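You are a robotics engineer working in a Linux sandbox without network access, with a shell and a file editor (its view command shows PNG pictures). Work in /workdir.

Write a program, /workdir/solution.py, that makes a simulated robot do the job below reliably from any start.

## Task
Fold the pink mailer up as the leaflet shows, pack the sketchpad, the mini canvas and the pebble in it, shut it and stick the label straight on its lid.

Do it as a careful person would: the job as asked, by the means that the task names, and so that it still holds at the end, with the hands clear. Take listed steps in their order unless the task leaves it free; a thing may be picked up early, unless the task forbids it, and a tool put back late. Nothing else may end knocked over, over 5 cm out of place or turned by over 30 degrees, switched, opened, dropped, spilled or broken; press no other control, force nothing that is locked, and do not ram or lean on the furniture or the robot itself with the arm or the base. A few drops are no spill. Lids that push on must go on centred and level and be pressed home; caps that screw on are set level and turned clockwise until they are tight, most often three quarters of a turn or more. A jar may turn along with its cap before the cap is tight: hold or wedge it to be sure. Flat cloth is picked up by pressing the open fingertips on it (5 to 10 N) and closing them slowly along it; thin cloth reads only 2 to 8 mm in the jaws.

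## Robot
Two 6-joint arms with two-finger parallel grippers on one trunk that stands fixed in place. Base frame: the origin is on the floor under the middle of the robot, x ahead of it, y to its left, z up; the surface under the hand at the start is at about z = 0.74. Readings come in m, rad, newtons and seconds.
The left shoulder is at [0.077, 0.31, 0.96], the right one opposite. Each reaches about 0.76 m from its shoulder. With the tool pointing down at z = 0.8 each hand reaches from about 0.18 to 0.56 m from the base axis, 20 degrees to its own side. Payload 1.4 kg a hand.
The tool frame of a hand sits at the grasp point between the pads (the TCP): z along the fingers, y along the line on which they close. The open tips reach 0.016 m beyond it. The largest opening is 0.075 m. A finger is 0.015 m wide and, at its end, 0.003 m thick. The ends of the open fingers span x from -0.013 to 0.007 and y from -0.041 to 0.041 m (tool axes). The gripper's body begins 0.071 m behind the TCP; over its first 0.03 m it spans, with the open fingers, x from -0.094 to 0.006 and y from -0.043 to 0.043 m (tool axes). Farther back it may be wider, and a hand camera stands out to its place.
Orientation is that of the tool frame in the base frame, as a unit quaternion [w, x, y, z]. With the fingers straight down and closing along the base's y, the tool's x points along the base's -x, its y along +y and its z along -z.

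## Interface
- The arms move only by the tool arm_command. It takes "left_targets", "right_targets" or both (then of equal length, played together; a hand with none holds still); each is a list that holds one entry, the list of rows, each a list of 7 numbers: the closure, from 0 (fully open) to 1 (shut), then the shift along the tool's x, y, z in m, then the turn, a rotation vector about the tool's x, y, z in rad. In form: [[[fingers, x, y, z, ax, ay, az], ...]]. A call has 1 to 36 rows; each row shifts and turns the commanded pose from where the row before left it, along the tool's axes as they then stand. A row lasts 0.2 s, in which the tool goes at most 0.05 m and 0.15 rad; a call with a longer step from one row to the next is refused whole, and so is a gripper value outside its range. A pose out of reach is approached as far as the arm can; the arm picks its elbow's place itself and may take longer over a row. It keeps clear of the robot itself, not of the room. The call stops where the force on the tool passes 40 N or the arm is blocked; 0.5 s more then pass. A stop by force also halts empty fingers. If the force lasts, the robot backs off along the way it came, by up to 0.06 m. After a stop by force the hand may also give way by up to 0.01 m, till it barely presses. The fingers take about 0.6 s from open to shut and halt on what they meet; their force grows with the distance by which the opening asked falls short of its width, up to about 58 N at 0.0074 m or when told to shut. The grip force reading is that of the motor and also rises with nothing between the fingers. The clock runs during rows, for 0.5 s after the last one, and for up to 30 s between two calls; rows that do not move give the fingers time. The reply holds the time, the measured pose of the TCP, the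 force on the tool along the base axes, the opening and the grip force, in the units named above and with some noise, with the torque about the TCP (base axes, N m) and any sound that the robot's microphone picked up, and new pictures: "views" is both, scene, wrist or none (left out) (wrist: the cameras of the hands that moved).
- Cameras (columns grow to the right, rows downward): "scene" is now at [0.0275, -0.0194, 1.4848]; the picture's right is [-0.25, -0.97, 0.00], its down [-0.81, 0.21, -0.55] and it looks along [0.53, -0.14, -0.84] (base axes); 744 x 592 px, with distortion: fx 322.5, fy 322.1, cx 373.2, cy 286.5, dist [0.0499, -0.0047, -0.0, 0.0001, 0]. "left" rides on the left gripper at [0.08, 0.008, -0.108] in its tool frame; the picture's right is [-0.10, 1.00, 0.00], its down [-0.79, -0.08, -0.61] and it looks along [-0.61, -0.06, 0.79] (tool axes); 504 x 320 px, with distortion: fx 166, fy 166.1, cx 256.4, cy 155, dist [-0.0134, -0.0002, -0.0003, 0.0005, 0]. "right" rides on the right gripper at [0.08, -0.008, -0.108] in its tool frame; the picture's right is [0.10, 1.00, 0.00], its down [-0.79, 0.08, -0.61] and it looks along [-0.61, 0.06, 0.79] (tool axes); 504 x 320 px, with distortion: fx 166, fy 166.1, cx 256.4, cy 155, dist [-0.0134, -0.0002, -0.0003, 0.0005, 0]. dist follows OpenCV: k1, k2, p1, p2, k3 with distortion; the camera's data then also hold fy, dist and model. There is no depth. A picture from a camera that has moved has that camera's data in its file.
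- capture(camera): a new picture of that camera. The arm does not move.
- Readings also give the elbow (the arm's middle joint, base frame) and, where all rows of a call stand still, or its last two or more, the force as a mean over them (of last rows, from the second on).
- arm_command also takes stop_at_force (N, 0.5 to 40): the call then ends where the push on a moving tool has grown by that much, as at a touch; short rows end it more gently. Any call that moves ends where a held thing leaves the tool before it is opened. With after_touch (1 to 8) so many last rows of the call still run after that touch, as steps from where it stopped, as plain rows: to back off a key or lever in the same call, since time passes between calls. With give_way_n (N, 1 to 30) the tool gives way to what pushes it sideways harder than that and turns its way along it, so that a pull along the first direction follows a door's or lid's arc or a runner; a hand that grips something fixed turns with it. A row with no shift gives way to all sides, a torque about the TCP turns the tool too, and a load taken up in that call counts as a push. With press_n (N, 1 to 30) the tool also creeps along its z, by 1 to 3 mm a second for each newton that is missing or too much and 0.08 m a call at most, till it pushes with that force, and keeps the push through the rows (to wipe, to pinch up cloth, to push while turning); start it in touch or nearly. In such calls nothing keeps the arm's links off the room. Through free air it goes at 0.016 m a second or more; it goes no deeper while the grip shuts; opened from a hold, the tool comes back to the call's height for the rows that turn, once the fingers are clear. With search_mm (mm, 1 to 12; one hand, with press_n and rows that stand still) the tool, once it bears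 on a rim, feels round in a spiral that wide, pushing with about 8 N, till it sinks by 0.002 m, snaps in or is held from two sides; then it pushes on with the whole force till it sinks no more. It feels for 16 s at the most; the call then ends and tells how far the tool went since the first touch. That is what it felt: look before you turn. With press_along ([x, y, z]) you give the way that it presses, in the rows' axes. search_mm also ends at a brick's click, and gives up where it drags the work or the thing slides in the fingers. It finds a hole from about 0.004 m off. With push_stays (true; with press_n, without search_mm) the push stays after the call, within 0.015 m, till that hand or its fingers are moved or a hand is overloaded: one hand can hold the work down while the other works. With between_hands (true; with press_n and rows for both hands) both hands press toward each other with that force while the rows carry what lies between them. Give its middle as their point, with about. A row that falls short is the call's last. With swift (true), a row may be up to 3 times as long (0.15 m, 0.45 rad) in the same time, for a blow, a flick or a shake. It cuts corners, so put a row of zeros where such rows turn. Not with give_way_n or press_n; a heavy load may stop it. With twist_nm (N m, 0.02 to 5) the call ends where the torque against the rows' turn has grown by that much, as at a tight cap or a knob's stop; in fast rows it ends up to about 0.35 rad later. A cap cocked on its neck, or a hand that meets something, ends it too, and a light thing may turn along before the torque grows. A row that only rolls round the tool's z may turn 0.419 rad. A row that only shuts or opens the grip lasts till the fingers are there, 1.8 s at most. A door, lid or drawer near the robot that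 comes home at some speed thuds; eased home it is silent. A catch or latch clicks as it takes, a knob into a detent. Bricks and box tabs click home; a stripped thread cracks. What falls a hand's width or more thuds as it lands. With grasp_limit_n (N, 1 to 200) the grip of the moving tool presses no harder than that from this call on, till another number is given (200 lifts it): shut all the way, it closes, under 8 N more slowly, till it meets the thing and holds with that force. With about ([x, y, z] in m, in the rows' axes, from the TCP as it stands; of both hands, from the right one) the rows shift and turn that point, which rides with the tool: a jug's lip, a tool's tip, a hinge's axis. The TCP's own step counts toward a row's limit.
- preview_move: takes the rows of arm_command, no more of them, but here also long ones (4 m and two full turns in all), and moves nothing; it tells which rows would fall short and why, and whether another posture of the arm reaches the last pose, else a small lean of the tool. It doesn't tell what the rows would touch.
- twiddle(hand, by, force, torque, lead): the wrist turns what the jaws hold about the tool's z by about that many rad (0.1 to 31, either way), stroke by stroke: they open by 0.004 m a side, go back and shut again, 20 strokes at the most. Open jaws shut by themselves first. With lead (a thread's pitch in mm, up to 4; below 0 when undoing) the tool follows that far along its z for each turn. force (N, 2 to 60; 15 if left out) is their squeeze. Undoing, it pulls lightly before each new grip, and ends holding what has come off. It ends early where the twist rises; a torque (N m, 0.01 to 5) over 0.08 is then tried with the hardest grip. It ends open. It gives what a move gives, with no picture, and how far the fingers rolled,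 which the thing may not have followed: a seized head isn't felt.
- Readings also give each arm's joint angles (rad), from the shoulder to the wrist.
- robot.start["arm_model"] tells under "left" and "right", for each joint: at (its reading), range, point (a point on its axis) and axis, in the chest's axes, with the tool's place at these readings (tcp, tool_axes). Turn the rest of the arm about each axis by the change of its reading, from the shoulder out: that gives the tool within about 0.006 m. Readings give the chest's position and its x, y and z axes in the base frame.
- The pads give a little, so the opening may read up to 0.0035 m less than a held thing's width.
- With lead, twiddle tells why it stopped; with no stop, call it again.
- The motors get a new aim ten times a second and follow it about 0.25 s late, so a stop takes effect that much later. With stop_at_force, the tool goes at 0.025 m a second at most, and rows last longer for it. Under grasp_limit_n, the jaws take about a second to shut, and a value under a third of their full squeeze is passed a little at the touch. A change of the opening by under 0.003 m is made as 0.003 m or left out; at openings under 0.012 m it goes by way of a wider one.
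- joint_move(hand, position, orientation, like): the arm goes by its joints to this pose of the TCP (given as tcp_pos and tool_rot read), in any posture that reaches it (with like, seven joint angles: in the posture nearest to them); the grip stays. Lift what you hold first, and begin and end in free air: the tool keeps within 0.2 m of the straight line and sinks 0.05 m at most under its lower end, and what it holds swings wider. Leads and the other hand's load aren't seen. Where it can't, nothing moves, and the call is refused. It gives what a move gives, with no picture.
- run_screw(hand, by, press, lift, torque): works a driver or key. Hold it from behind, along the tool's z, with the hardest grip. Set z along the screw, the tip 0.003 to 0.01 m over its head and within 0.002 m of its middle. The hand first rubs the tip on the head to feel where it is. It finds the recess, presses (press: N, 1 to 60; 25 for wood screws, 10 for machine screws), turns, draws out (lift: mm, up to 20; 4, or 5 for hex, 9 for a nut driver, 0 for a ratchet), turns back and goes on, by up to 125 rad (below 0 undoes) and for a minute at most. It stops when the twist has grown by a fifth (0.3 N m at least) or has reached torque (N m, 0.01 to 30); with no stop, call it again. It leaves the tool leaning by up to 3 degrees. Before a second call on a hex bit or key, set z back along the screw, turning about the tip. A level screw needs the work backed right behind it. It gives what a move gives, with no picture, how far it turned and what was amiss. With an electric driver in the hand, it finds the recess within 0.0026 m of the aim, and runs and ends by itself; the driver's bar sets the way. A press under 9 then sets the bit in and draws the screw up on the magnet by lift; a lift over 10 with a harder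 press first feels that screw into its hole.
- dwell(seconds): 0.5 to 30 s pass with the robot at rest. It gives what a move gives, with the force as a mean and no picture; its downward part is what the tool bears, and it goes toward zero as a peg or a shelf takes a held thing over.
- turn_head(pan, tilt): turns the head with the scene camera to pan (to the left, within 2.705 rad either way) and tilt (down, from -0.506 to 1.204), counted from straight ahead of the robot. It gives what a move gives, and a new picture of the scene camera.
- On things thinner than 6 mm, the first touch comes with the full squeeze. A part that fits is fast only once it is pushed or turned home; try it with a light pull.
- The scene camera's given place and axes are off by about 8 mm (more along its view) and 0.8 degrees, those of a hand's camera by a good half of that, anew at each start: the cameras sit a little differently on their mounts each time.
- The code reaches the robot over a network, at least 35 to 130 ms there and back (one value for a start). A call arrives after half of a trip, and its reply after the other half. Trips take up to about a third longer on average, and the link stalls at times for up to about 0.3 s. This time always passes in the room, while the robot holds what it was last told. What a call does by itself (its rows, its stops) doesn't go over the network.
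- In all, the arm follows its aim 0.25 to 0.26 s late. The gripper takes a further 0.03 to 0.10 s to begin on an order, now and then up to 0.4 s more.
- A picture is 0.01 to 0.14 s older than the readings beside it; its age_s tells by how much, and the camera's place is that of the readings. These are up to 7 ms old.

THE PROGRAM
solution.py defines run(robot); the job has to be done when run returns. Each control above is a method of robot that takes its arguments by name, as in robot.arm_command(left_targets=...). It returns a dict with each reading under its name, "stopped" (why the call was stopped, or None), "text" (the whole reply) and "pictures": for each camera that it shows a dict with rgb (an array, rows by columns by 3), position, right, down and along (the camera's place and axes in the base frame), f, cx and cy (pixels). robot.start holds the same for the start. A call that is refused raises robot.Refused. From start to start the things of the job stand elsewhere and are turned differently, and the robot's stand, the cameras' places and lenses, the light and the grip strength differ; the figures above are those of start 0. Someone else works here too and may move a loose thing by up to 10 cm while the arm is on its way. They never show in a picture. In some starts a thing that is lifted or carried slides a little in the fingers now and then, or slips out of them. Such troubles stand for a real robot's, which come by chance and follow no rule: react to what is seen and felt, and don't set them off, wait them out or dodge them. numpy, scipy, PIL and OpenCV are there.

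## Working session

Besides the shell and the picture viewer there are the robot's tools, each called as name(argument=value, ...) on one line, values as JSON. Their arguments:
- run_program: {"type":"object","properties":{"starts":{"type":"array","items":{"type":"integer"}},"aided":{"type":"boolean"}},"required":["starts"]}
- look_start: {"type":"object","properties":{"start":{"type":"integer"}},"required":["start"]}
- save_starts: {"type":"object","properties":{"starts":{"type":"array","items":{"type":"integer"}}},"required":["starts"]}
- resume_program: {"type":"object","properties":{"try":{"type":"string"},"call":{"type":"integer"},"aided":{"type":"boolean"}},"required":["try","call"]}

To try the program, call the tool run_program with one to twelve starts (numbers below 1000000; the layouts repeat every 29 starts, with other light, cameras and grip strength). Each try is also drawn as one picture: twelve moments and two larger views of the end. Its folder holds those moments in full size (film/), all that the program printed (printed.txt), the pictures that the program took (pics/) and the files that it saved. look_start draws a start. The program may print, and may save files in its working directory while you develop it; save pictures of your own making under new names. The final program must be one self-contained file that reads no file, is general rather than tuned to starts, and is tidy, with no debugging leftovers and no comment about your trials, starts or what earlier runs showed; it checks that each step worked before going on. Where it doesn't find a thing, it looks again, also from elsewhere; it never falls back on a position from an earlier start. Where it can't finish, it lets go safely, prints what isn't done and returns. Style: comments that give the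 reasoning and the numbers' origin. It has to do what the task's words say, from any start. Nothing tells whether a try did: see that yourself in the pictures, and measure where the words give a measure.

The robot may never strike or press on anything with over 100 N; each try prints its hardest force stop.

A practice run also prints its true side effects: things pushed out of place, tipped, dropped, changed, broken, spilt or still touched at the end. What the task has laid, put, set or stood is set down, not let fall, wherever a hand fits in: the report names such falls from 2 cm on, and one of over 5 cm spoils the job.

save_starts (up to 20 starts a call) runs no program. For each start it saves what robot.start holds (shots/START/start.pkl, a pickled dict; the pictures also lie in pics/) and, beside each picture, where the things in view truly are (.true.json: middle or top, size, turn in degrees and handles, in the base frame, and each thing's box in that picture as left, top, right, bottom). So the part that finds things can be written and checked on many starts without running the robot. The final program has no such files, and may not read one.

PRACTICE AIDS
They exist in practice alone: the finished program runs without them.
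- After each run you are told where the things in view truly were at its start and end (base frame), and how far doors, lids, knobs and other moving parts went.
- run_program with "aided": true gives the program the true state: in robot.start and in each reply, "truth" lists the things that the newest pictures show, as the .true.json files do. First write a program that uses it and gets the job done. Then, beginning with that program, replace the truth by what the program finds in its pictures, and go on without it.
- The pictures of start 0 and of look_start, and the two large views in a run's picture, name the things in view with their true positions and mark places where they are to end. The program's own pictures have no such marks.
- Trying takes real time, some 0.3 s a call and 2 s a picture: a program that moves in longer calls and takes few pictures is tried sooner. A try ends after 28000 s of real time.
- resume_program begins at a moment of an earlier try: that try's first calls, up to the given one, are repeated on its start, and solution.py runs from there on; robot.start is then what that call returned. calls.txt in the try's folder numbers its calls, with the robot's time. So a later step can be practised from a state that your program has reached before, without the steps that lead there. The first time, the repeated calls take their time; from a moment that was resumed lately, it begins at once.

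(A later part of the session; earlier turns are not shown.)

```bash
cd /workdir && cat src/model.py src/sight.py
```

```text
TABLE = 0.74
CARD = 0.003

def panels():
    """name: (parent, a point of the crease, the way the panel extends from it, free edges as chains of points), in mm."""
    corner = lambda x, y, r: [(x - r + r * cos(a), y - r + r * sin(a)) for a in (0, 22.5, 45, 67.5, 90)]
    mirrored = lambda chain: [(-x, y) for x, y in chain[::-1]]
    notch = [(10 * cos(a), -122 + 10 * sin(a)) for a in (0, 30, 60)]
    front = [(90, -122)] + notch
    tuck = [(77.5, 236.6)] + corner(77.5, 295, 20)
    out = {'base': (None, (0, 0), (0, 1), [[p] for p in ((93.1, -59), (93.1, 59), (-93.1, 59), (-93.1, -59))]),
           'front': ('base', (0, -59), (0, -1), [[(90, -59)], front + [(0, -112)] + mirrored(front), [(-90, -59)]]),
           'back': ('base', (0, 59), (0, 1), [[p] for p in ((90, 59), (90, 121.5), (-90, 121.5), (-90, 59))]),
           'lid': ('back', (0, 121.5), (0, 1), [[p] for p in ((82, 121.5), (82, 236.6), (-82, 236.6), (-82, 121.5))]),
           'tuck': ('lid', (0, 236.6), (0, 1), [tuck + mirrored(tuck)])}
    ear = [(90, 61), (145.7, 61), (145.7, 104), (122, 120), (90, 120)]
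    wing = [(82, 125), (100, 133), (117, 146), (130, 160), (137, 174), (137, 212), (82, 230)]
    for s in (-1, 1):
        for name, parent, x, chains in [
                ('front ear', 'front', 90, [[(x, -y) for x, y in ear]]), ('back ear', 'back', 90, [ear]),
                ('outer', 'base', 93.1, [[(93.1, -60.5), (156.3, -60.5)], [(156.3, 60.5), (93.1, 60.5)]]),
                ('top', ('outer', s), 156.3, [[p] for p in ((156.3, -60.5), (163.1, -56), (163.1, 56), (156.3, 60.5))]),
                ('inner', ('top', s), 163.1, [[(163.1, -56), (225.2, -54), (225.2, 54), (163.1, 56)]]),
                ('wing', 'lid', 82, [wing])]:
            out[name, s] = (parent, (s * x, 0), (s, 0), [[(s * px, py) for px, py in c] for c in chains])
    return out

PANELS = panels()
NAMES = list(PANELS)
OUTLINES = [np.vstack(p[3]) / 1000 for p in PANELS.values()]
SLOTS = [[(s * x, t * y) for x, y in ((85, 20), (85, 44), (88.5, 44), (88.5, 20), (85, 20))] for s in (-1, 1) for t in (-1, 1)]

def inside(P, outline):
    """Which of the points lie within the polygon (by counting crossings)."""
    a, b = outline, np.roll(outline, 1, axis=0)
    x, y = P[:, :1], P[:, 1:2]
    crosses = (a[:, 1] > y) != (b[:, 1] > y)
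    return (crosses & (x < a[:, 0] + (y - a[:, 1]) * (b[:, 0] - a[:, 0]) / (b[:, 1] - a[:, 1] + 1e-12))).sum(axis=1) % 2 == 1

def edge_samples(step=.004):
    """Points along all cut edges: their panel, their place on the flat blank and the normal that leaves the card."""
    panel, place, normal = [], [], []
    for i, name in enumerate(NAMES):
        for chain in SLOTS if name == 'base' else PANELS[name][3]:
            chain = np.array(chain) / 1000
            for a, b in zip(chain, chain[1:]):
                count = round(np.linalg.norm(b - a) / step - .2)
                n = unit([b[1] - a[1], a[0] - b[0]])
                if inside(((a + b) / 2 + .001 * n)[None], chain if name == 'base' else OUTLINES[i])[0] != (name == 'base'):
                    n = -n
                for u in (np.arange(count) + 1) / (count + 1):
                    panel.append(i), place.append([*(a + u * (b - a)), 0]), normal.append([*n, 0])
    return np.array(panel), np.array(place), np.array(normal)

def panel_poses(angles):
    """The pose of each panel's middle plane in the mailer's frame, for the creases' angles (degrees, in the order of NAMES)."""
    poses = {}
    for (name, (parent, point, way_out, _)), angle in zip(PANELS.items(), angles):
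        R = rot(np.radians(angle) * np.array([way_out[1], -way_out[0], 0.]))
        p = np.array([*point, 0]) / 1000
        poses[name] = poses[parent] @ pose(R, p - R @ p) if parent else pose(p=[0, 0, CARD / 2])
    return np.array(list(poses.values()))

def on_table(x, y, yaw):
    return pose(rot([0, 0, math.radians(yaw)]), [x, y, TABLE])

class View:
    """A picture with its camera."""
    def __init__(self, picture):
        self.rgb = np.asarray(picture['rgb'], np.float32)
        self.pose = pose(axes(picture['along'], x=picture['right']), picture['position'])
        self.focal = np.array([picture['f'], picture.get('fy', picture['f'])])
        self.centre = np.array([picture['cx'], picture['cy']])
        self.dist = np.array(picture.get('dist', np.zeros(5)), float)
        soft = cv2.GaussianBlur(self.rgb, (0, 0), .8)
        self.grey = soft.mean(axis=2)
        self.magenta = soft[..., 0] + soft[..., 2] - 2 * soft[..., 1]
        self.hue = self.magenta / (3 * self.grey + 20)

    def pixels(self, P):
        """Where points, given in the camera's frame, show in the picture."""
        p = np.clip(P[..., :2] / np.maximum(P[..., 2:], .01), -2.5, 2.5)
        r = (p * p).sum(axis=-1, keepdims=True)
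        return self.centre + self.focal * p * (1 + self.dist[0] * r + self.dist[1] * r * r)

    def rays(self, uv):
        p = d = (np.asarray(uv, float) - self.centre) / self.focal
        for _ in range(5):
            r = (p * p).sum(axis=-1, keepdims=True)
            p = d / (1 + self.dist[0] * r + self.dist[1] * r * r)
        return np.concatenate([p, np.ones_like(p[..., :1])], axis=-1)

    def sample(self, image, uv):
        uv = uv.astype(np.float32)
        return cv2.remap(image, uv[..., 0], uv[..., 1], cv2.INTER_LINEAR, borderMode=cv2.BORDER_REPLICATE)

    def holds(self, uv, margin=3):
        return ((uv > margin) & (uv < np.array(self.grey.shape[::-1]) - 1 - margin)).all(axis=-1)

PINK = 0.07
EDGE_PANEL, EDGE_PLACE, EDGE_NORMAL = edge_samples()

def first_hit(poses, rays):
    """How far along each ray from the camera the nearest panel lies (poses in the camera's frame)."""
    depth = np.full(len(rays), np.inf)
    for T, outline in zip(poses, OUTLINES):
        t = T[:3, 3] @ T[:3, 2] / (rays @ T[:3, 2] + 1e-12)
        hit = (t > .02) & (t < depth)
        hit[hit] = inside((t[hit, None] * rays[hit] - T[:3, 3]) @ T[:3, :2], outline)
        depth[hit] = t[hit]
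    return depth

def edges_in_view(view, poses):
    """The samples that should show as a border of pink: (indices, places on the face turned to the camera, image normals)."""
    T = poses[EDGE_PANEL]
    put = lambda P: np.einsum('nij,nj->ni', T[:, :3, :3], P) + T[:, :3, 3]
    sight = put(EDGE_PLACE)
    facing = -(T[:, :3, 2] * sight).sum(axis=1) / np.linalg.norm(sight, axis=1)
    place = EDGE_PLACE + np.sign(facing)[:, None] * [0, 0, CARD / 2]
    P = put(place)
    uv = view.pixels(P)
    along = view.pixels(put(place + .001 * np.cross(EDGE_NORMAL, [0, 0, 1]))) - uv
    across = view.pixels(put(place + .001 * EDGE_NORMAL)) - uv
    normal = along[:, ::-1] * [1, -1] / (np.linalg.norm(along, axis=1, keepdims=True) + 1e-9)
    normal *= np.sign((normal * across).sum(axis=1, keepdims=True))
    free = first_hit(poses, P / P[:, 2:]) > P[:, 2] - .002
    open_beyond = np.isinf(first_hit(poses, view.rays(uv + 2 * normal))) | (EDGE_PANEL == 0)
    cut_shows = ((view.pixels(put(2 * EDGE_PLACE - place)) - uv) * normal).sum(axis=1) > 1.2
    for s in (-1, 1):
        foot = apply(inv(poses[0]) @ poses[NAMES.index(('inner', s))], [s * .2252, 0, 0])
        free &= ~((EDGE_PANEL == 0) & (abs(EDGE_PLACE[:, 0] - foot[0]) < .015) & (foot[2] < .015))
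    keep = np.flatnonzero((P[:, 2] > .04) & view.holds(uv) & free & (open_beyond | cut_shows) & (abs(facing) > .08))
    return keep, place[keep], normal[keep]

def borders(view, uv, normal, reach):
    """Looks along each normal for the nearest place where pink ends; -> distances in px (nan: none, or hidden by a hand)."""
    offsets = np.arange(-reach - 2, reach + 2.5, .5)
    line = uv[:, None] + offsets[:, None] * normal[:, None]
    magenta, hue, grey = (view.sample(image, line) for image in (view.magenta, view.hue, view.grey))
    fall = magenta[:, 2:-6] - magenta[:, 6:-2]
    before, after = hue[:, :-8], np.minimum(hue[:, 6:-2], hue[:, 8:])
    peak = np.zeros_like(fall, bool)
    peak[:, 1:-1] = (fall[:, 1:-1] >= fall[:, :-2]) & (fall[:, 1:-1] > fall[:, 2:])
    good = peak & (before > PINK) & (after < .62 * before) & (fall > 8) & view.holds(line[:, 4:-4])
    best = np.where(good, abs(offsets[4:-4]), np.inf).argmin(axis=1).clip(1, fall.shape[1] - 2)
    rows = np.arange(len(uv))
    a, b, c = (fall[rows, best + k] for k in (-1, 0, 1))
    found = offsets[4 + best] + .25 * (a - c) / np.minimum(a - 2 * b + c, -1e-6)
    return np.where(good[rows, best], found, np.nan)

def align(view, poses_for, sigma, reaches=(28, 28, 20, 14, 9, 6, 4, 3)):
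    """Finds the changes (of spread sigma) that lay the model's edges on the picture's.

    poses_for(changes) gives the panels in the camera's frame. """
    x, active = np.zeros(len(sigma)), np.flatnonzero(sigma)
    for reach in reaches:
        keep, place, normal = edges_in_view(view, poses_for(x))
        if len(keep) < 20:
            return Fit(x, np.diag(sigma ** 2), 0, 0, None)
        def image(x):
            T = poses_for(x)[EDGE_PANEL[keep]]
            return view.pixels(np.einsum('nij,nj->ni', T[:, :3, :3], place) + T[:, :3, 3])
        uv = image(x)
        gap = borders(view, uv, normal, reach)
        seen = np.isfinite(gap)
        J = np.column_stack([((image(x + .01 * sigma[k] * np.eye(len(x))[k]) - uv) * normal).sum(axis=1) * 100 for k in active])[seen]
        step, scale = np.zeros(len(active)), reach / 2
        for _ in range(6):
            weight = 1 / (1 + ((gap[seen] - J @ step) / scale) ** 2) ** 2 / (scale ** 2 * 4 + 1)
            H = J.T @ (weight[:, None] * J) + np.eye(len(active))
            step = np.linalg.solve(H, J.T @ (weight * gap[seen]) - x[active] / sigma[active])
            scale = max(.8 * scale, .7)
        x[active] += step * sigma[active]
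    doubt = np.zeros((len(x), len(x)))
    doubt[np.ix_(active, active)] = np.linalg.inv(H) * np.outer(sigma[active], sigma[active])
    hits = np.zeros(len(keep), bool)
    hits[seen] = abs(gap[seen] - J @ step) < 1.3
    uv = image(x)
    # Where neither pink nor the green table lies on the card's side of an edge, an arm hides it.
    misses = ~hits & (abs(view.sample(view.hue, (uv - 1.5 * normal)[None])[0]) > .045)
    return Fit(x, doubt, hits.sum(), misses.sum(), (keep, uv, hits, misses))

Fit = collections.namedtuple('Fit', 'change doubt hits misses info')

def cover(view, poses):
    """Pink pixels less green ones within the model's silhouette."""
    mask = np.zeros(view.hue.shape, np.uint8)
    for T, outline in zip(poses, OUTLINES):
        ring = np.concatenate([np.linspace(a, b, 4, endpoint=False) for a, b in zip(outline, np.roll(outline, -1, axis=0))])
        cv2.fillPoly(mask, [np.round(4 * view.pixels(ring @ T[:3, :2].T + T[:3, 3])).astype(np.int32)], 1, shift=2)
    hue = view.hue[mask > 0]
    return (hue > PINK).sum() - (hue < -.045).sum()

def finger_offset(view, tool, opening):
    """Where the camera really sits on its hand: the shift (tool axes) that lays the fingers' outline on the picture.

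    Returns the shift and the share of the outline that was found."""
    # The outline of a finger's last 20 mm as its camera sees it: (x, distance from the pad's plane, z) in mm.
    chain = np.array(FINGER) / 1000
    place, along = [], []
    for side in (-1, 1):
        points = chain * [1, side, 1] + [0, side * opening / 2, 0]
        for a, b, count in zip(points, points[1:], FINGER_N):
            place += [a + u * (b - a) for u in (np.arange(count) + .5) / count]
            along += [side * unit(b - a)] * count
    place, along, to_camera = np.array(place), np.array(along), inv(view.pose) @ tool
    image = lambda shift, P=place: view.pixels(apply(to_camera, P - shift))
    normal = (image(0, place + .001 * along) - image(0))[:, ::-1] * [1, -1]
    normal /= np.linalg.norm(normal, axis=1, keepdims=True)
    light = np.log(view.grey + 10)
    rise = lambda uv, n: view.sample(light, uv + n) - view.sample(light, uv - n)
    # A coarse search over image shifts first, since the mount may be off by more than a fingertip's width.
    grid = np.mgrid[-10:10.5:.5, -10:10.5:.5].reshape(2, -1).T
    best = grid[np.minimum(rise(image(0) + grid[:, None], normal), .3).sum(axis=1).argmax()]
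    shift, offsets = np.zeros(3), np.arange(-2.5, 2.6, .1)
    for _ in range(4):
        uv = image(shift) + best
        line = uv[:, None] + offsets[:, None] * normal[:, None]
        slope = view.sample(view.grey, line + .7 * normal[:, None]) - view.sample(view.grey, line - .7 * normal[:, None])
        gap = offsets[slope.argmax(axis=1)]
        weight = (slope.max(axis=1) > 6) / (1 + gap ** 2) ** 2
        J = np.column_stack([((image(shift + 1e-4 * e) - image(shift)) * normal).sum(axis=1) * 1e4 for e in np.eye(3)])
        shift = shift + np.linalg.solve(J.T @ (weight[:, None] * J) + 4e3 * np.eye(3), J.T @ (weight * (gap + normal @ best)))
        best = np.zeros(2)
    return shift, (weight > .5).mean(), (uv, weight > .5, gap)

FINGER = [(-20, .7, -1), (-4, .3, 14.5), (6.5, .25, 16), (6.5, 3.1, 16), (6.5, 6.8, -4)]
FINGER_N = (8, 5, 3, 10)

class Mailer:
    """What is known of the mailer: its place on the table and its creases' angles."""
    def __init__(self, x, y, yaw):
        self.place, self.angle = np.array([x, y, yaw], float), dict.fromkeys(NAMES, 0.)

    @property
    def frame(self):
        return on_table(*self.place)

    def fit(self, view, carrier, mount, root, loose, guesses):
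        """Fits the camera carrier's error and the place (together root times the first nine changes), and the angles.

        Of the guesses for the angles, the best one wins."""
        sigma = np.r_[np.ones(9), 0, [loose.get(name, 1.5) for name in NAMES[1:]]]
        best = None
        for guess in guesses:
            angles = np.array([guess.get(name, self.angle[name]) for name in NAMES], float)
            def poses_for(x):
                d = root @ x[:9]
                return inv(carrier @ shift(d) @ mount) @ on_table(*self.place + d[6:]) @ panel_poses(angles + x[9:])
            fit = align(view, poses_for, sigma)
            score = fit.hits - fit.misses + cover(view, poses_for(fit.change)) / 15
            if best is None or score > best[0]:
                best = score, fit, angles
        return best[1:]

# What the pictures keep up to date, by its spread at the start: for each arm the joints' offsets and what these leave
# unexplained at the hand; the scene camera's error; the mailer's place.
DOUBT = np.array(([.02] * 3 + [.04] * 3 + [.003] * 3 + [.012] * 3) * 2 + [.008] * 3 + [.015] * 3 + [.02, .02, 5])
WANDER = np.array([.001] * 3 + [.004] * 3)

def look(G, arm, slide=.004, loose={}, guesses=({},)):
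    """Takes a picture with a hand's camera (arm None: the head's) and brings the robot's errors and the mailer up to date."""
    if G.rehearsing or G.robot.fake:
        return True
    camera = arm.side if arm else 'scene'
    view = View(G.robot.capture(camera=camera)['pictures'][camera])
    J, noise = np.zeros((9, len(DOUBT))), np.zeros(len(DOUBT))
    J[6:, 30:], noise[30:] = np.eye(3), (slide, slide, 400 * slide)
    if arm:
        told, k = view.pose @ inv(arm.mount), 12 * G.arms.index(arm)
        if arm.opening > .03 and len(arm.offsets) < 5:
            offset, share, _ = finger_offset(view, told, arm.opening)
            if share > .9:
                arm.offsets.append(offset)
        carrier = told @ arm.error(arm.q)
        mount = pose(p=np.median(arm.offsets, axis=0) if arm.offsets else (0, 0, 0)) @ arm.mount
        J[:6, k:k + 12] = np.hstack([np.kron(np.eye(2), carrier[:3, :3].T) @ arm.chain.jac(arm.q)[1], np.eye(6)])
        noise[k + 6:k + 12] = WANDER
    else:
        carrier, mount = view.pose @ G.scene_error, np.eye(4)
        J[:6, 24:30] = np.eye(6)
    G.doubt = G.doubt + np.diag(noise ** 2)
    best = None
    for widen in (0, 4):
        doubt = G.doubt + np.diag((widen * noise) ** 2)
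        root = np.linalg.cholesky(J @ doubt @ J.T)
        fit, angles = G.box.fit(view, carrier, mount, root, loose, guesses)
        if best is None or fit.hits - fit.misses > best[0].hits - best[0].misses + 10:
            best = fit, angles, doubt, root
        if fit.hits > 3 * fit.misses:
            break
    fit, angles, doubt, root = best
    good = fit.hits > 50 and fit.hits > 1.5 * fit.misses
    if good:
        gain = doubt @ J.T @ np.linalg.inv(root.T)
        change = gain @ fit.change[:9]
        G.doubt = doubt - gain @ (np.eye(9) - fit.doubt[:9, :9]) @ gain.T
        G.left.correct(change[:12])
        G.right.correct(change[12:24])
        G.scene_error = G.scene_error @ shift(change[24:30])
        G.box.place = G.box.place + change[30:]
        G.box.angle = dict(zip(NAMES, angles + fit.change[9:]))
        G.box.spread = dict(zip(NAMES, np.sqrt(np.diag(fit.doubt))[9:]))
    trace_look(G, arm, view, fit, loose, good, root @ fit.change[:9])
    return good
```

```bash
cd /workdir && cat src/fold.py
```

```text
FRONT = (0, -1, 0)
DOWNWARD = lambda f: (0, 0, -f)

def choose_straddle(G, M, s, x, y):
    for pitch in (0, -5, 5, -10, 10, -15, -20, -25, -30):
        for A in (G.right, G.left) if s > 0 else (G.left, G.right):
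            W = straddler(M, s, x, y, pitch)
            if A.reaches([W(0, 0, OPEN, .075), W(0, -5, OPEN), W(0, 30, .06), W(0, 62, .06)]):
                print('straddle', A.side, pitch)
                return A, W
    raise Unreachable('flap')

def straddler(M, s, x, y, pitch=0):
    """Waypoints for a hand astride the crease at (s*x, y): the inner fingertip u beyond it, leaning inwards by a."""
    def W(u, a, gap, z=0, press=0, share=1, **k):
        w = way(M, [s * (x + u), y, .003 + .003 * sin(max(a, 0)) + .008 * abs(sin(pitch)) * cos(a) + z], FRONT, (-s * a, pitch), (-s, 0, 0), gap, push=DOWNWARD(press), **k)
        shift = np.array([0, (share - 1) * w.at[1], 0])
        w.tip, w.at = w.tip @ pose(p=shift), w.at + shift
        return w
    return W

def first_stroke(G, A, W, L, lean=58):
    b = -(OPEN - L) / 2 - .001
    G.move(A, W(b, -4, OPEN, .015), W(b, -4, OPEN, speed=.04), W(b, -4, OPEN, press=16, share=.01))
    G.move(A, W(-.004, -4, L + .004, grip=L - .001, press=18, share=.4, speed=.03, wait=2), squeeze=200)
    G.move(A, W(-.003, -3, L + .002, grip=0, press=20, wait=2), squeeze=10)
    o = A.opening
    G.move(A, W(-.003, 8, o, grip=0, press=20, turn=.25), W(-.003, lean, o - .004, grip=0, press=15, turn=.5))
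    return unhand(G, A, W, lean)

def unhand(G, A, W, lean):
    held = A.opening
    G.move(A, W(-.004, lean - 5, OPEN, press=10), W(-.004, 15, OPEN, press=4), W(-.009, 0, OPEN, .008))
    return held

def ratchet(G, A, W, L, robot, lean=58):
    first_stroke(G, A, W, L, lean); print('stroke', robot.angles(A.side))
    for k in range(4):
        G.move(A, W(-.009, 0, OPEN, speed=.04), W(-.009, 0, OPEN, press=20),
               W(-.009, 0, .056 if k == 0 else .008, grip=0, press=20, speed=.03, wait=3), squeeze=9)
        o = A.opening
        if o < .02:
            return True
        G.move(A, W(-.008, 0, o, grip=0, press=20), W(-.006, lean, o - .006, grip=0, press=16, turn=.55))
        unhand(G, A, W, lean)
    return False

def overbend(G, A, W, a, robot):
    G.move(A, W(-.003, 0, .003, grip=0, press=12), W(-.003, a, .003, grip=0, press=16, turn=.5, wait=1), squeeze=200)
    G.move(A, W(-.003, a / 2, .012, press=8), W(-.004, -5, .014, press=3), W(-.012, -5, .05, .006), W(-.012, -5, .05, .075))

PITCHES = (0, -8, 8, -16, 16, -24, 24, -32, -40)

def withdraw(G, A, gap, back):
    """Takes the push off, opens the jaws to gap and draws the hand back along its fingers."""
    tcp = A.aim.tcp
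    W = lambda d, grip: Way(tcp @ pose(p=TIP - [0, 0, d]), TIP, grip)
    G.move(A, W(0, A.aim.grip), W(0, gap), W(back, gap))

def hold_base(G, A, x, lean, press=16):
    W = lambda z, gap=0, **k: way(G.box.frame, [x, 0, .004 + z], FRONT, lean, gap=gap, **k)
    G.jump(A, W(.15))
    G.move(A, W(.015), W(0, speed=.04), W(0, push=DOWNWARD(press)))
    return lambda: G.move(A, W(.005), W(.15))

def hook_flap(G, A, M, s, pitch, top=108):
    def W(u, z, lean, **k):
        return way(M, [s * (.0931 + u), 0, z + .008 * abs(sin(pitch))], FRONT, (s * lean, pitch), (s, 0, 0), .035, **k)
    G.jump(A, W(.15, .06, 40))
    path = [W(.15, .015, 40), W(.145, .008, 40, speed=.05), W(.11, .008, 40, speed=.06)]
    for a in np.linspace(12, top, 9):
        u, z = polar(.108, a)
        path.append(W(u, z + .0015, 40 - a / 8, push=2 * np.array([-s * sin(a), 0, cos(a)]), speed=.1))
    G.move(A, *path)
    G.say('hook', A.side)
    G.move(A, W(.02, .115, 25, speed=.1), W(.06, .13, 30))

def on_wall(t, w, y, z):
    """(Y, Z) of an ear's point, y from its wall and z up it, with that wall (t: -1 front, 1 back) raised by w."""
    return t * (.059 + z * cos(w) - y * sin(w)), .0015 + z * sin(w) + y * cos(w)

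WALL = {-1: 'front', 1: 'back'}

def ear(t, s):
    return WALL[t] + ' ear', s

def rest_after(bend):
    return max(0, .68 * (bend - 23))

def on_ear(box, s, t, w, pitch, up=0, gap=0, **k):
    """The waypoint for a grip on an ear, whose wall stands at w; open jaws come in a little farther out, where the ear rests."""
    Y, Z = on_wall(t, w, .036, .036)
    X = .0905 + (.004 if gap else 0)
    return way(box.frame, [s * X, Y + up * sin(pitch), Z + up * cos(pitch)], FRONT, (0, pitch), gap=gap, **k)

def raise_wall(G, A, s, t, first, last, top=98, keep=False):
    box = G.box
    W = lambda *a, **k: on_ear(box, s, t, *a, **k)
    w = box.angle[WALL[t]]
    G.jump(A, W(w, -5, .09, .045))
    G.move(A, W(w, -5, .06, .045, wait=1), squeeze=200)
    look(G, A, loose={WALL[t]: 4, ear(t, s): 6})
    w = box.angle[WALL[t]]
    G.move(A, W(w, first / 2, .035, .045))
    for k in range(3):
        bend = min(top, w + abs(last - first))
        V = lambda a, w=w, **k: W(a, first - t * (a - w), **k)
        w0, w = w, rest_after(bend - 4) - 7 * (t > 0)
        G.move(A, V(w0, gap=.025, speed=.08), V(w0, wait=1),
               *[V(a, push=DOWNWARD(6), turn=.5) for a in np.linspace(w0, bend, 5)[1:]])
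        G.say('stroke', A.side)
        done = bend > top - 6 or k == 2
        if done and keep:
            box.angle.update({WALL[t]: 91, ear(t, -1): 88, ear(t, 1): 88})
            return lambda: G.move(A, V(bend - 4), V(bend - 4, gap=.025), V(bend - 4, gap=.03, up=.05), W(90, -25, .1, .03))
        G.move(A, *[V(a, push=DOWNWARD(3)) for a in np.linspace(bend, w + 2, 3)[1:]], V(w), V(w, gap=.025))
        if done:
            break
    G.move(A, V(w, gap=.045, up=.03), W(w, -5, .06, .045, wait=1))
    box.angle[WALL[t]] = w
    look(G, A, loose={WALL[t]: 8, ear(t, s): 6}, guesses=[{WALL[t]: w} for w in (45, 25, 5)])

def hold_ear(G, A, s, pitch):
    W = lambda w, *a, **k: on_ear(G.box, s, 1, w, pitch + 90 - w, *a, **k)
    G.jump(A, W(90, .12, .045))
    G.move(A, W(90, .07, .045, wait=1), squeeze=200)
    look(G, A, loose={'front': 3, 'back': 3, ear(1, s): 5, ('outer', s): 4})
    G.move(A, W(90, .03, .03), W(90, 0, .025, speed=.08), W(90, wait=1), W(95, push=DOWNWARD(12)))
    return lambda: G.move(A, W(91), W(91, 0, .025), W(91, .09, .03))

def ear_top(box, s, t, w, y=.024):
    return np.r_[s * (.0905 + y * cos(box.angle[ear(t, s)]) * np.interp(w, (70, 92), (1, .4))), on_wall(t, w, y, .061)]

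def landed(G, A, slack=.006):
    """Whether the hand rests on something, rather than having sunk by the push asked of it."""
    return G.rehearsing or G.robot.fake or apply(A.T, A.aim.at)[2] > A.aim.tip[2, 3] - slack

def capture(G, A, s, tilt):
    box = G.box
    W = lambda a, b, **k: pair(box.frame, a, b, (s, 0, 0), (s * tilt, 0, 0), **k)
    gap = np.linalg.norm(ear_top(box, s, 1, 92) - ear_top(box, s, -1, 92))
    def V(w, off=0, press=0, up=0, **k):
        radial, onward = np.r_[0, polar(1, 180 - w - 21)], np.r_[0, polar(1, 90 - w - 21)]
        p = ear_top(box, s, -1, w) + off * radial + [0, 0, up]
        return W(p, p + gap * np.r_[0, polar(1, 8)], push=onward * max(0, w - w0) * .08 - press * radial, **k)
    w0 = box.angle['front']
    G.jump(A, V(w0, .012, up=.06))
    G.move(A, V(w0, .012, up=.025, wait=1), squeeze=200)
    look(G, A, loose={'front': 4, 'back': 3, ear(-1, s): 4, ear(1, s): 4})
    w0 = box.angle['front']
    G.move(A, V(w0, .012), V(w0, speed=.04), V(w0, press=4, speed=.03), V(w0 + 15, press=7, speed=.05))
    G.say('start', A.side)
    G.move(A, *[V(w, press=8, speed=.06) for w in np.linspace(w0 + 15, 92, 4)[1:]])
    G.say('one', A.side)
    if not landed(G, A):
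        raise Unreachable('missed')
    a, b = ear_top(box, s, -1, 92), ear_top(box, s, 1, 92)
    G.move(A, W(a, b, share=.2, push=(0, 2, -14), turn=.3), W(a, b, share=.5, push=DOWNWARD(20), grip=gap - .005))
    G.say('both', A.side)
    box.angle.update({'front': 90, 'back': 90, ear(-1, s): 86, ear(1, s): 86, ear(-1, -s): 86, ear(1, -s): 86})

def on_flap(outer, top, inner, r):
    """(distance inwards from the side crease, height) of the inner wall's outer face, r from its crease."""
    d = lambda a: np.array([-cos(a), sin(a)])
    total = outer + top + inner
    return [0, .0015] + .0632 * d(outer) + .0068 * d(outer + top) + r * d(total) + .0015 * d(total - 90)

def at_side(box, s, Y, pitch):
    """Waypoints at a side wall: the fingertips at p and q (distance inwards from the wall, height), pushing at an angle below the level."""
    def W(p, q, force=0, slope=90, **k):
        a, b = ([s * (.0931 - d), Y, Z] for d, Z in (p, q))
        return pair(box.frame, a, b, FRONT, (0, pitch, 0), push=force * np.array([-s * cos(slope), 0, -sin(slope)]), **k)
    return W

def on_outer(outer, r=.0632, off=0):
    """The same for a point r up the outer wall and off it outwards."""
    return [0, .0015] + r * np.array([-cos(outer), sin(outer)]) - off * np.array([sin(outer), cos(outer)])

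def roll_side(G, A, s, Y, pitch):
    box = G.box
    W = at_side(box, s, Y, pitch)
    trail = lambda p, gap, lean, *a, **k: W(p, p - polar(gap, lean), *a, **k)
    under = lambda outer, r=.052, *a, **k: trail(on_outer(outer, r, .005), .001, np.interp(outer, (30, 100), (48, 25)), *a, grip=0, **k)
    o = box.angle['outer', s]
    G.jump(A, trail(np.array([-.1, .1]), .001, 45))
    G.move(A, trail(np.array([-.095, .06]), .04, 45, wait=1), squeeze=200)
    look(G, A, loose={'front': 4, 'back': 4, ('outer', s): 6, ('top', s): 4, ('inner', s): 4})
    o = box.angle['outer', s]
    G.move(A, trail(np.array([-.085, .012]), .001, 48), trail(np.array([-.075, .006]), .001, 48, speed=.04), trail(np.array([-.05, .006]), .001, 48, speed=.06),
           *[under(a, .05, 3, a - 90, speed=.08) for a in (25, 45, 65, 85, 102)])
    G.say('raised', A.side)
    G.move(A, under(70), under(45, .055), trail(np.array([-.06, .05]), .001, 42), trail(np.array([-.045, .072]), .04, 42, wait=1))
    G.say('rest', A.side)
    q = lambda q, gap, lean, *a, **k: W(q + polar(gap, lean), q, *a, **k)
    G.move(A, q(on_outer(50, .056, .006), .04, 42, 2, 20, speed=.08), q(on_outer(70, .052, .002), .04, 40, 4, 10, speed=.08))
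    G.say('seventy', A.side)
    G.move(A, q(on_outer(90, .05, .0015), .036, 35, 5, 20, speed=.08))
    G.say('up', A.side)
    G.move(A, q(on_outer(90, .044, .002), .036, 14, 4, 60, speed=.08), q(on_outer(90, .03, .002), .036, 0, 3, 90, speed=.08))
    G.say('over', A.side)
    G.move(A, q(on_outer(90, .016, .002), .036, 0, speed=.08), W([.0083, .016], [-.0015, .016], share=.8, grip=0, wait=3))
    G.say('shut', A.side)
    T = lambda Z, *a, **k: W([.007, Z], [.005, Z], *a, share=.5, grip=0, **k)
    G.move(A, W([.016, .016], [-.004, .016], share=.5, wait=1))
    G.move(A, W([.016, .082], [-.004, .082], share=.5), T(.082, wait=1), T(.069, speed=.03), T(.068, 20, wait=2), T(.069), T(.085))
    G.say('home', A.side)
    G.box.angle.update({(n, s): 90 for n in ('outer', 'top', 'inner', 'front ear', 'back ear')})

def hold_side(G, A, s, Y, pitch, to=None):
    W = lambda Z, gap, *a, **k: at_side(G.box, s, Y, pitch)([.0034 + gap / 2, Z], [.0034 - gap / 2, Z], *a, share=.5, **k)
    G.jump(A, W(.13, .01))
    G.move(A, W(.11, .045, wait=1), squeeze=200)
    look(G, A, .008, loose={'lid': 3, 'tuck': 5, ('wing', s): 5})
    G.move(A, W(.08, .035), W(.04, .035, speed=.1), W(.04, .0098, grip=0, wait=1), squeeze=200)
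    if to is not None:
        carry(G, A, to)
    press(G, A, 8)
    return lambda: G.move(A, W(.04, .0098, grip=0), W(.04, .035), W(.14, .035))

def press(G, A, force):
    G.move(A, Way(A.aim.tip, A.aim.at, A.aim.grip, DOWNWARD(force)))

def carry(G, A, to):
    """Slides the mailer, which the hand holds, to a new place."""
    grip, before = inv(G.box.frame) @ A.aim.tip, inv(A.T) @ G.box.frame
    press(G, A, 0)
    G.move(A, Way(on_table(*to) @ grip, A.aim.at, A.aim.grip, speed=.1, turn=.4))
    G.box.place = np.array(to, float)
    if not G.rehearsing:
        M = inv(G.box.frame) @ A.T @ before
        G.box.place += [*(G.box.frame[:2, :2] @ M[:2, 3]), math.degrees(math.atan2(M[1, 0], M[0, 0]))]
        G.doubt[30:, 30:] += np.diag([.004, .004, 2]) ** 2

def drag(G, A, s, t, pitch, to):
    box = G.box
    Y, Z = on_wall(t, 0, .045, .025)
    W = lambda F, up=0, gap=0, **k: way(F, [s * .095, Y, Z + up], FRONT, (0, pitch), gap=gap, back=.008, **k)
    G.jump(A, W(box.frame, .08))
    G.move(A, W(box.frame, .06, .05, wait=1))
    look(G, A, .01)
    M, goal = box.frame, on_table(*to)
    G.move(A, W(M, .03, .04), W(M, 0, .04, speed=.08), W(M, wait=1), W(goal, speed=.08, turn=.3), W(goal, 0, .04), W(goal, .06, .04, wait=1), squeeze=200)
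    box.place[:] = to
    look(G, A, .008)

def crease_top(G, A, s, Y, pitch, lean=36, deep=.001, force=30):
    box = G.box
    W = at_side(box, s, Y, pitch)
    def V(outer, total, gap, out=0, *a, **k):
        middle = on_outer(outer) + out * np.array([-cos(total), sin(total)])
        return W(middle + polar(gap / 2, 90 - total), middle - polar(gap / 2, 90 - total), *a, share=.5, **k)
    o = box.angle['outer', s]
    G.jump(A, V(o, o + 14, .045, .12))
    G.move(A, V(o, o + 12, .045, .085, wait=1), squeeze=200)
    look(G, A, loose={'front': 4, 'back': 4, ('outer', s): 4, ('inner', s): 4})
    o = box.angle['outer', s]
    G.move(A, V(o, o + 10, .045, .04), V(o, o + 8, .036, .012, speed=.08, wait=1))
    G.move(A, trimmed(G, A, V(o, o + 6, .036, -deep, speed=.04)))
    G.clasp(A, 0, force)
    G.say('deep', A.side)
    G.move(A, *[V(o + u * (12 - o), o + 6 + u * (84 + lean - o), .003, -deep * (1 - u), 5 * u, grip=0, turn=.5) for u in (.25, .5, .75, 1)])
    G.say('bend', A.side)
    G.move(A, *[V(a, 110, .003, 0, 4, 90 - a / 2, grip=0, speed=.08) for a in (25, 40, 55)])
    G.say('raise', A.side)
    G.move(A, V(40, 103, .003, grip=0), V(24, 92, .003, grip=0, turn=.5), V(24, 92, .035), V(24, 92, .035, .09), squeeze=200)
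    look(G, A, loose={('outer', s): 8, ('inner', s): 6, ('top', s): 6}, guesses=[{('outer', s): 22, ('top', s): 58, ('inner', s): 12}])
    G.say('rest', A.side)

def trimmed(G, A, w):
    """The waypoint, moved against the error with which the hand has reached its last one."""
    if not G.rehearsing:
        w.tip[:3, 3] -= apply(A.T, A.aim.at) - A.aim.tip[:3, 3]
    return w
```

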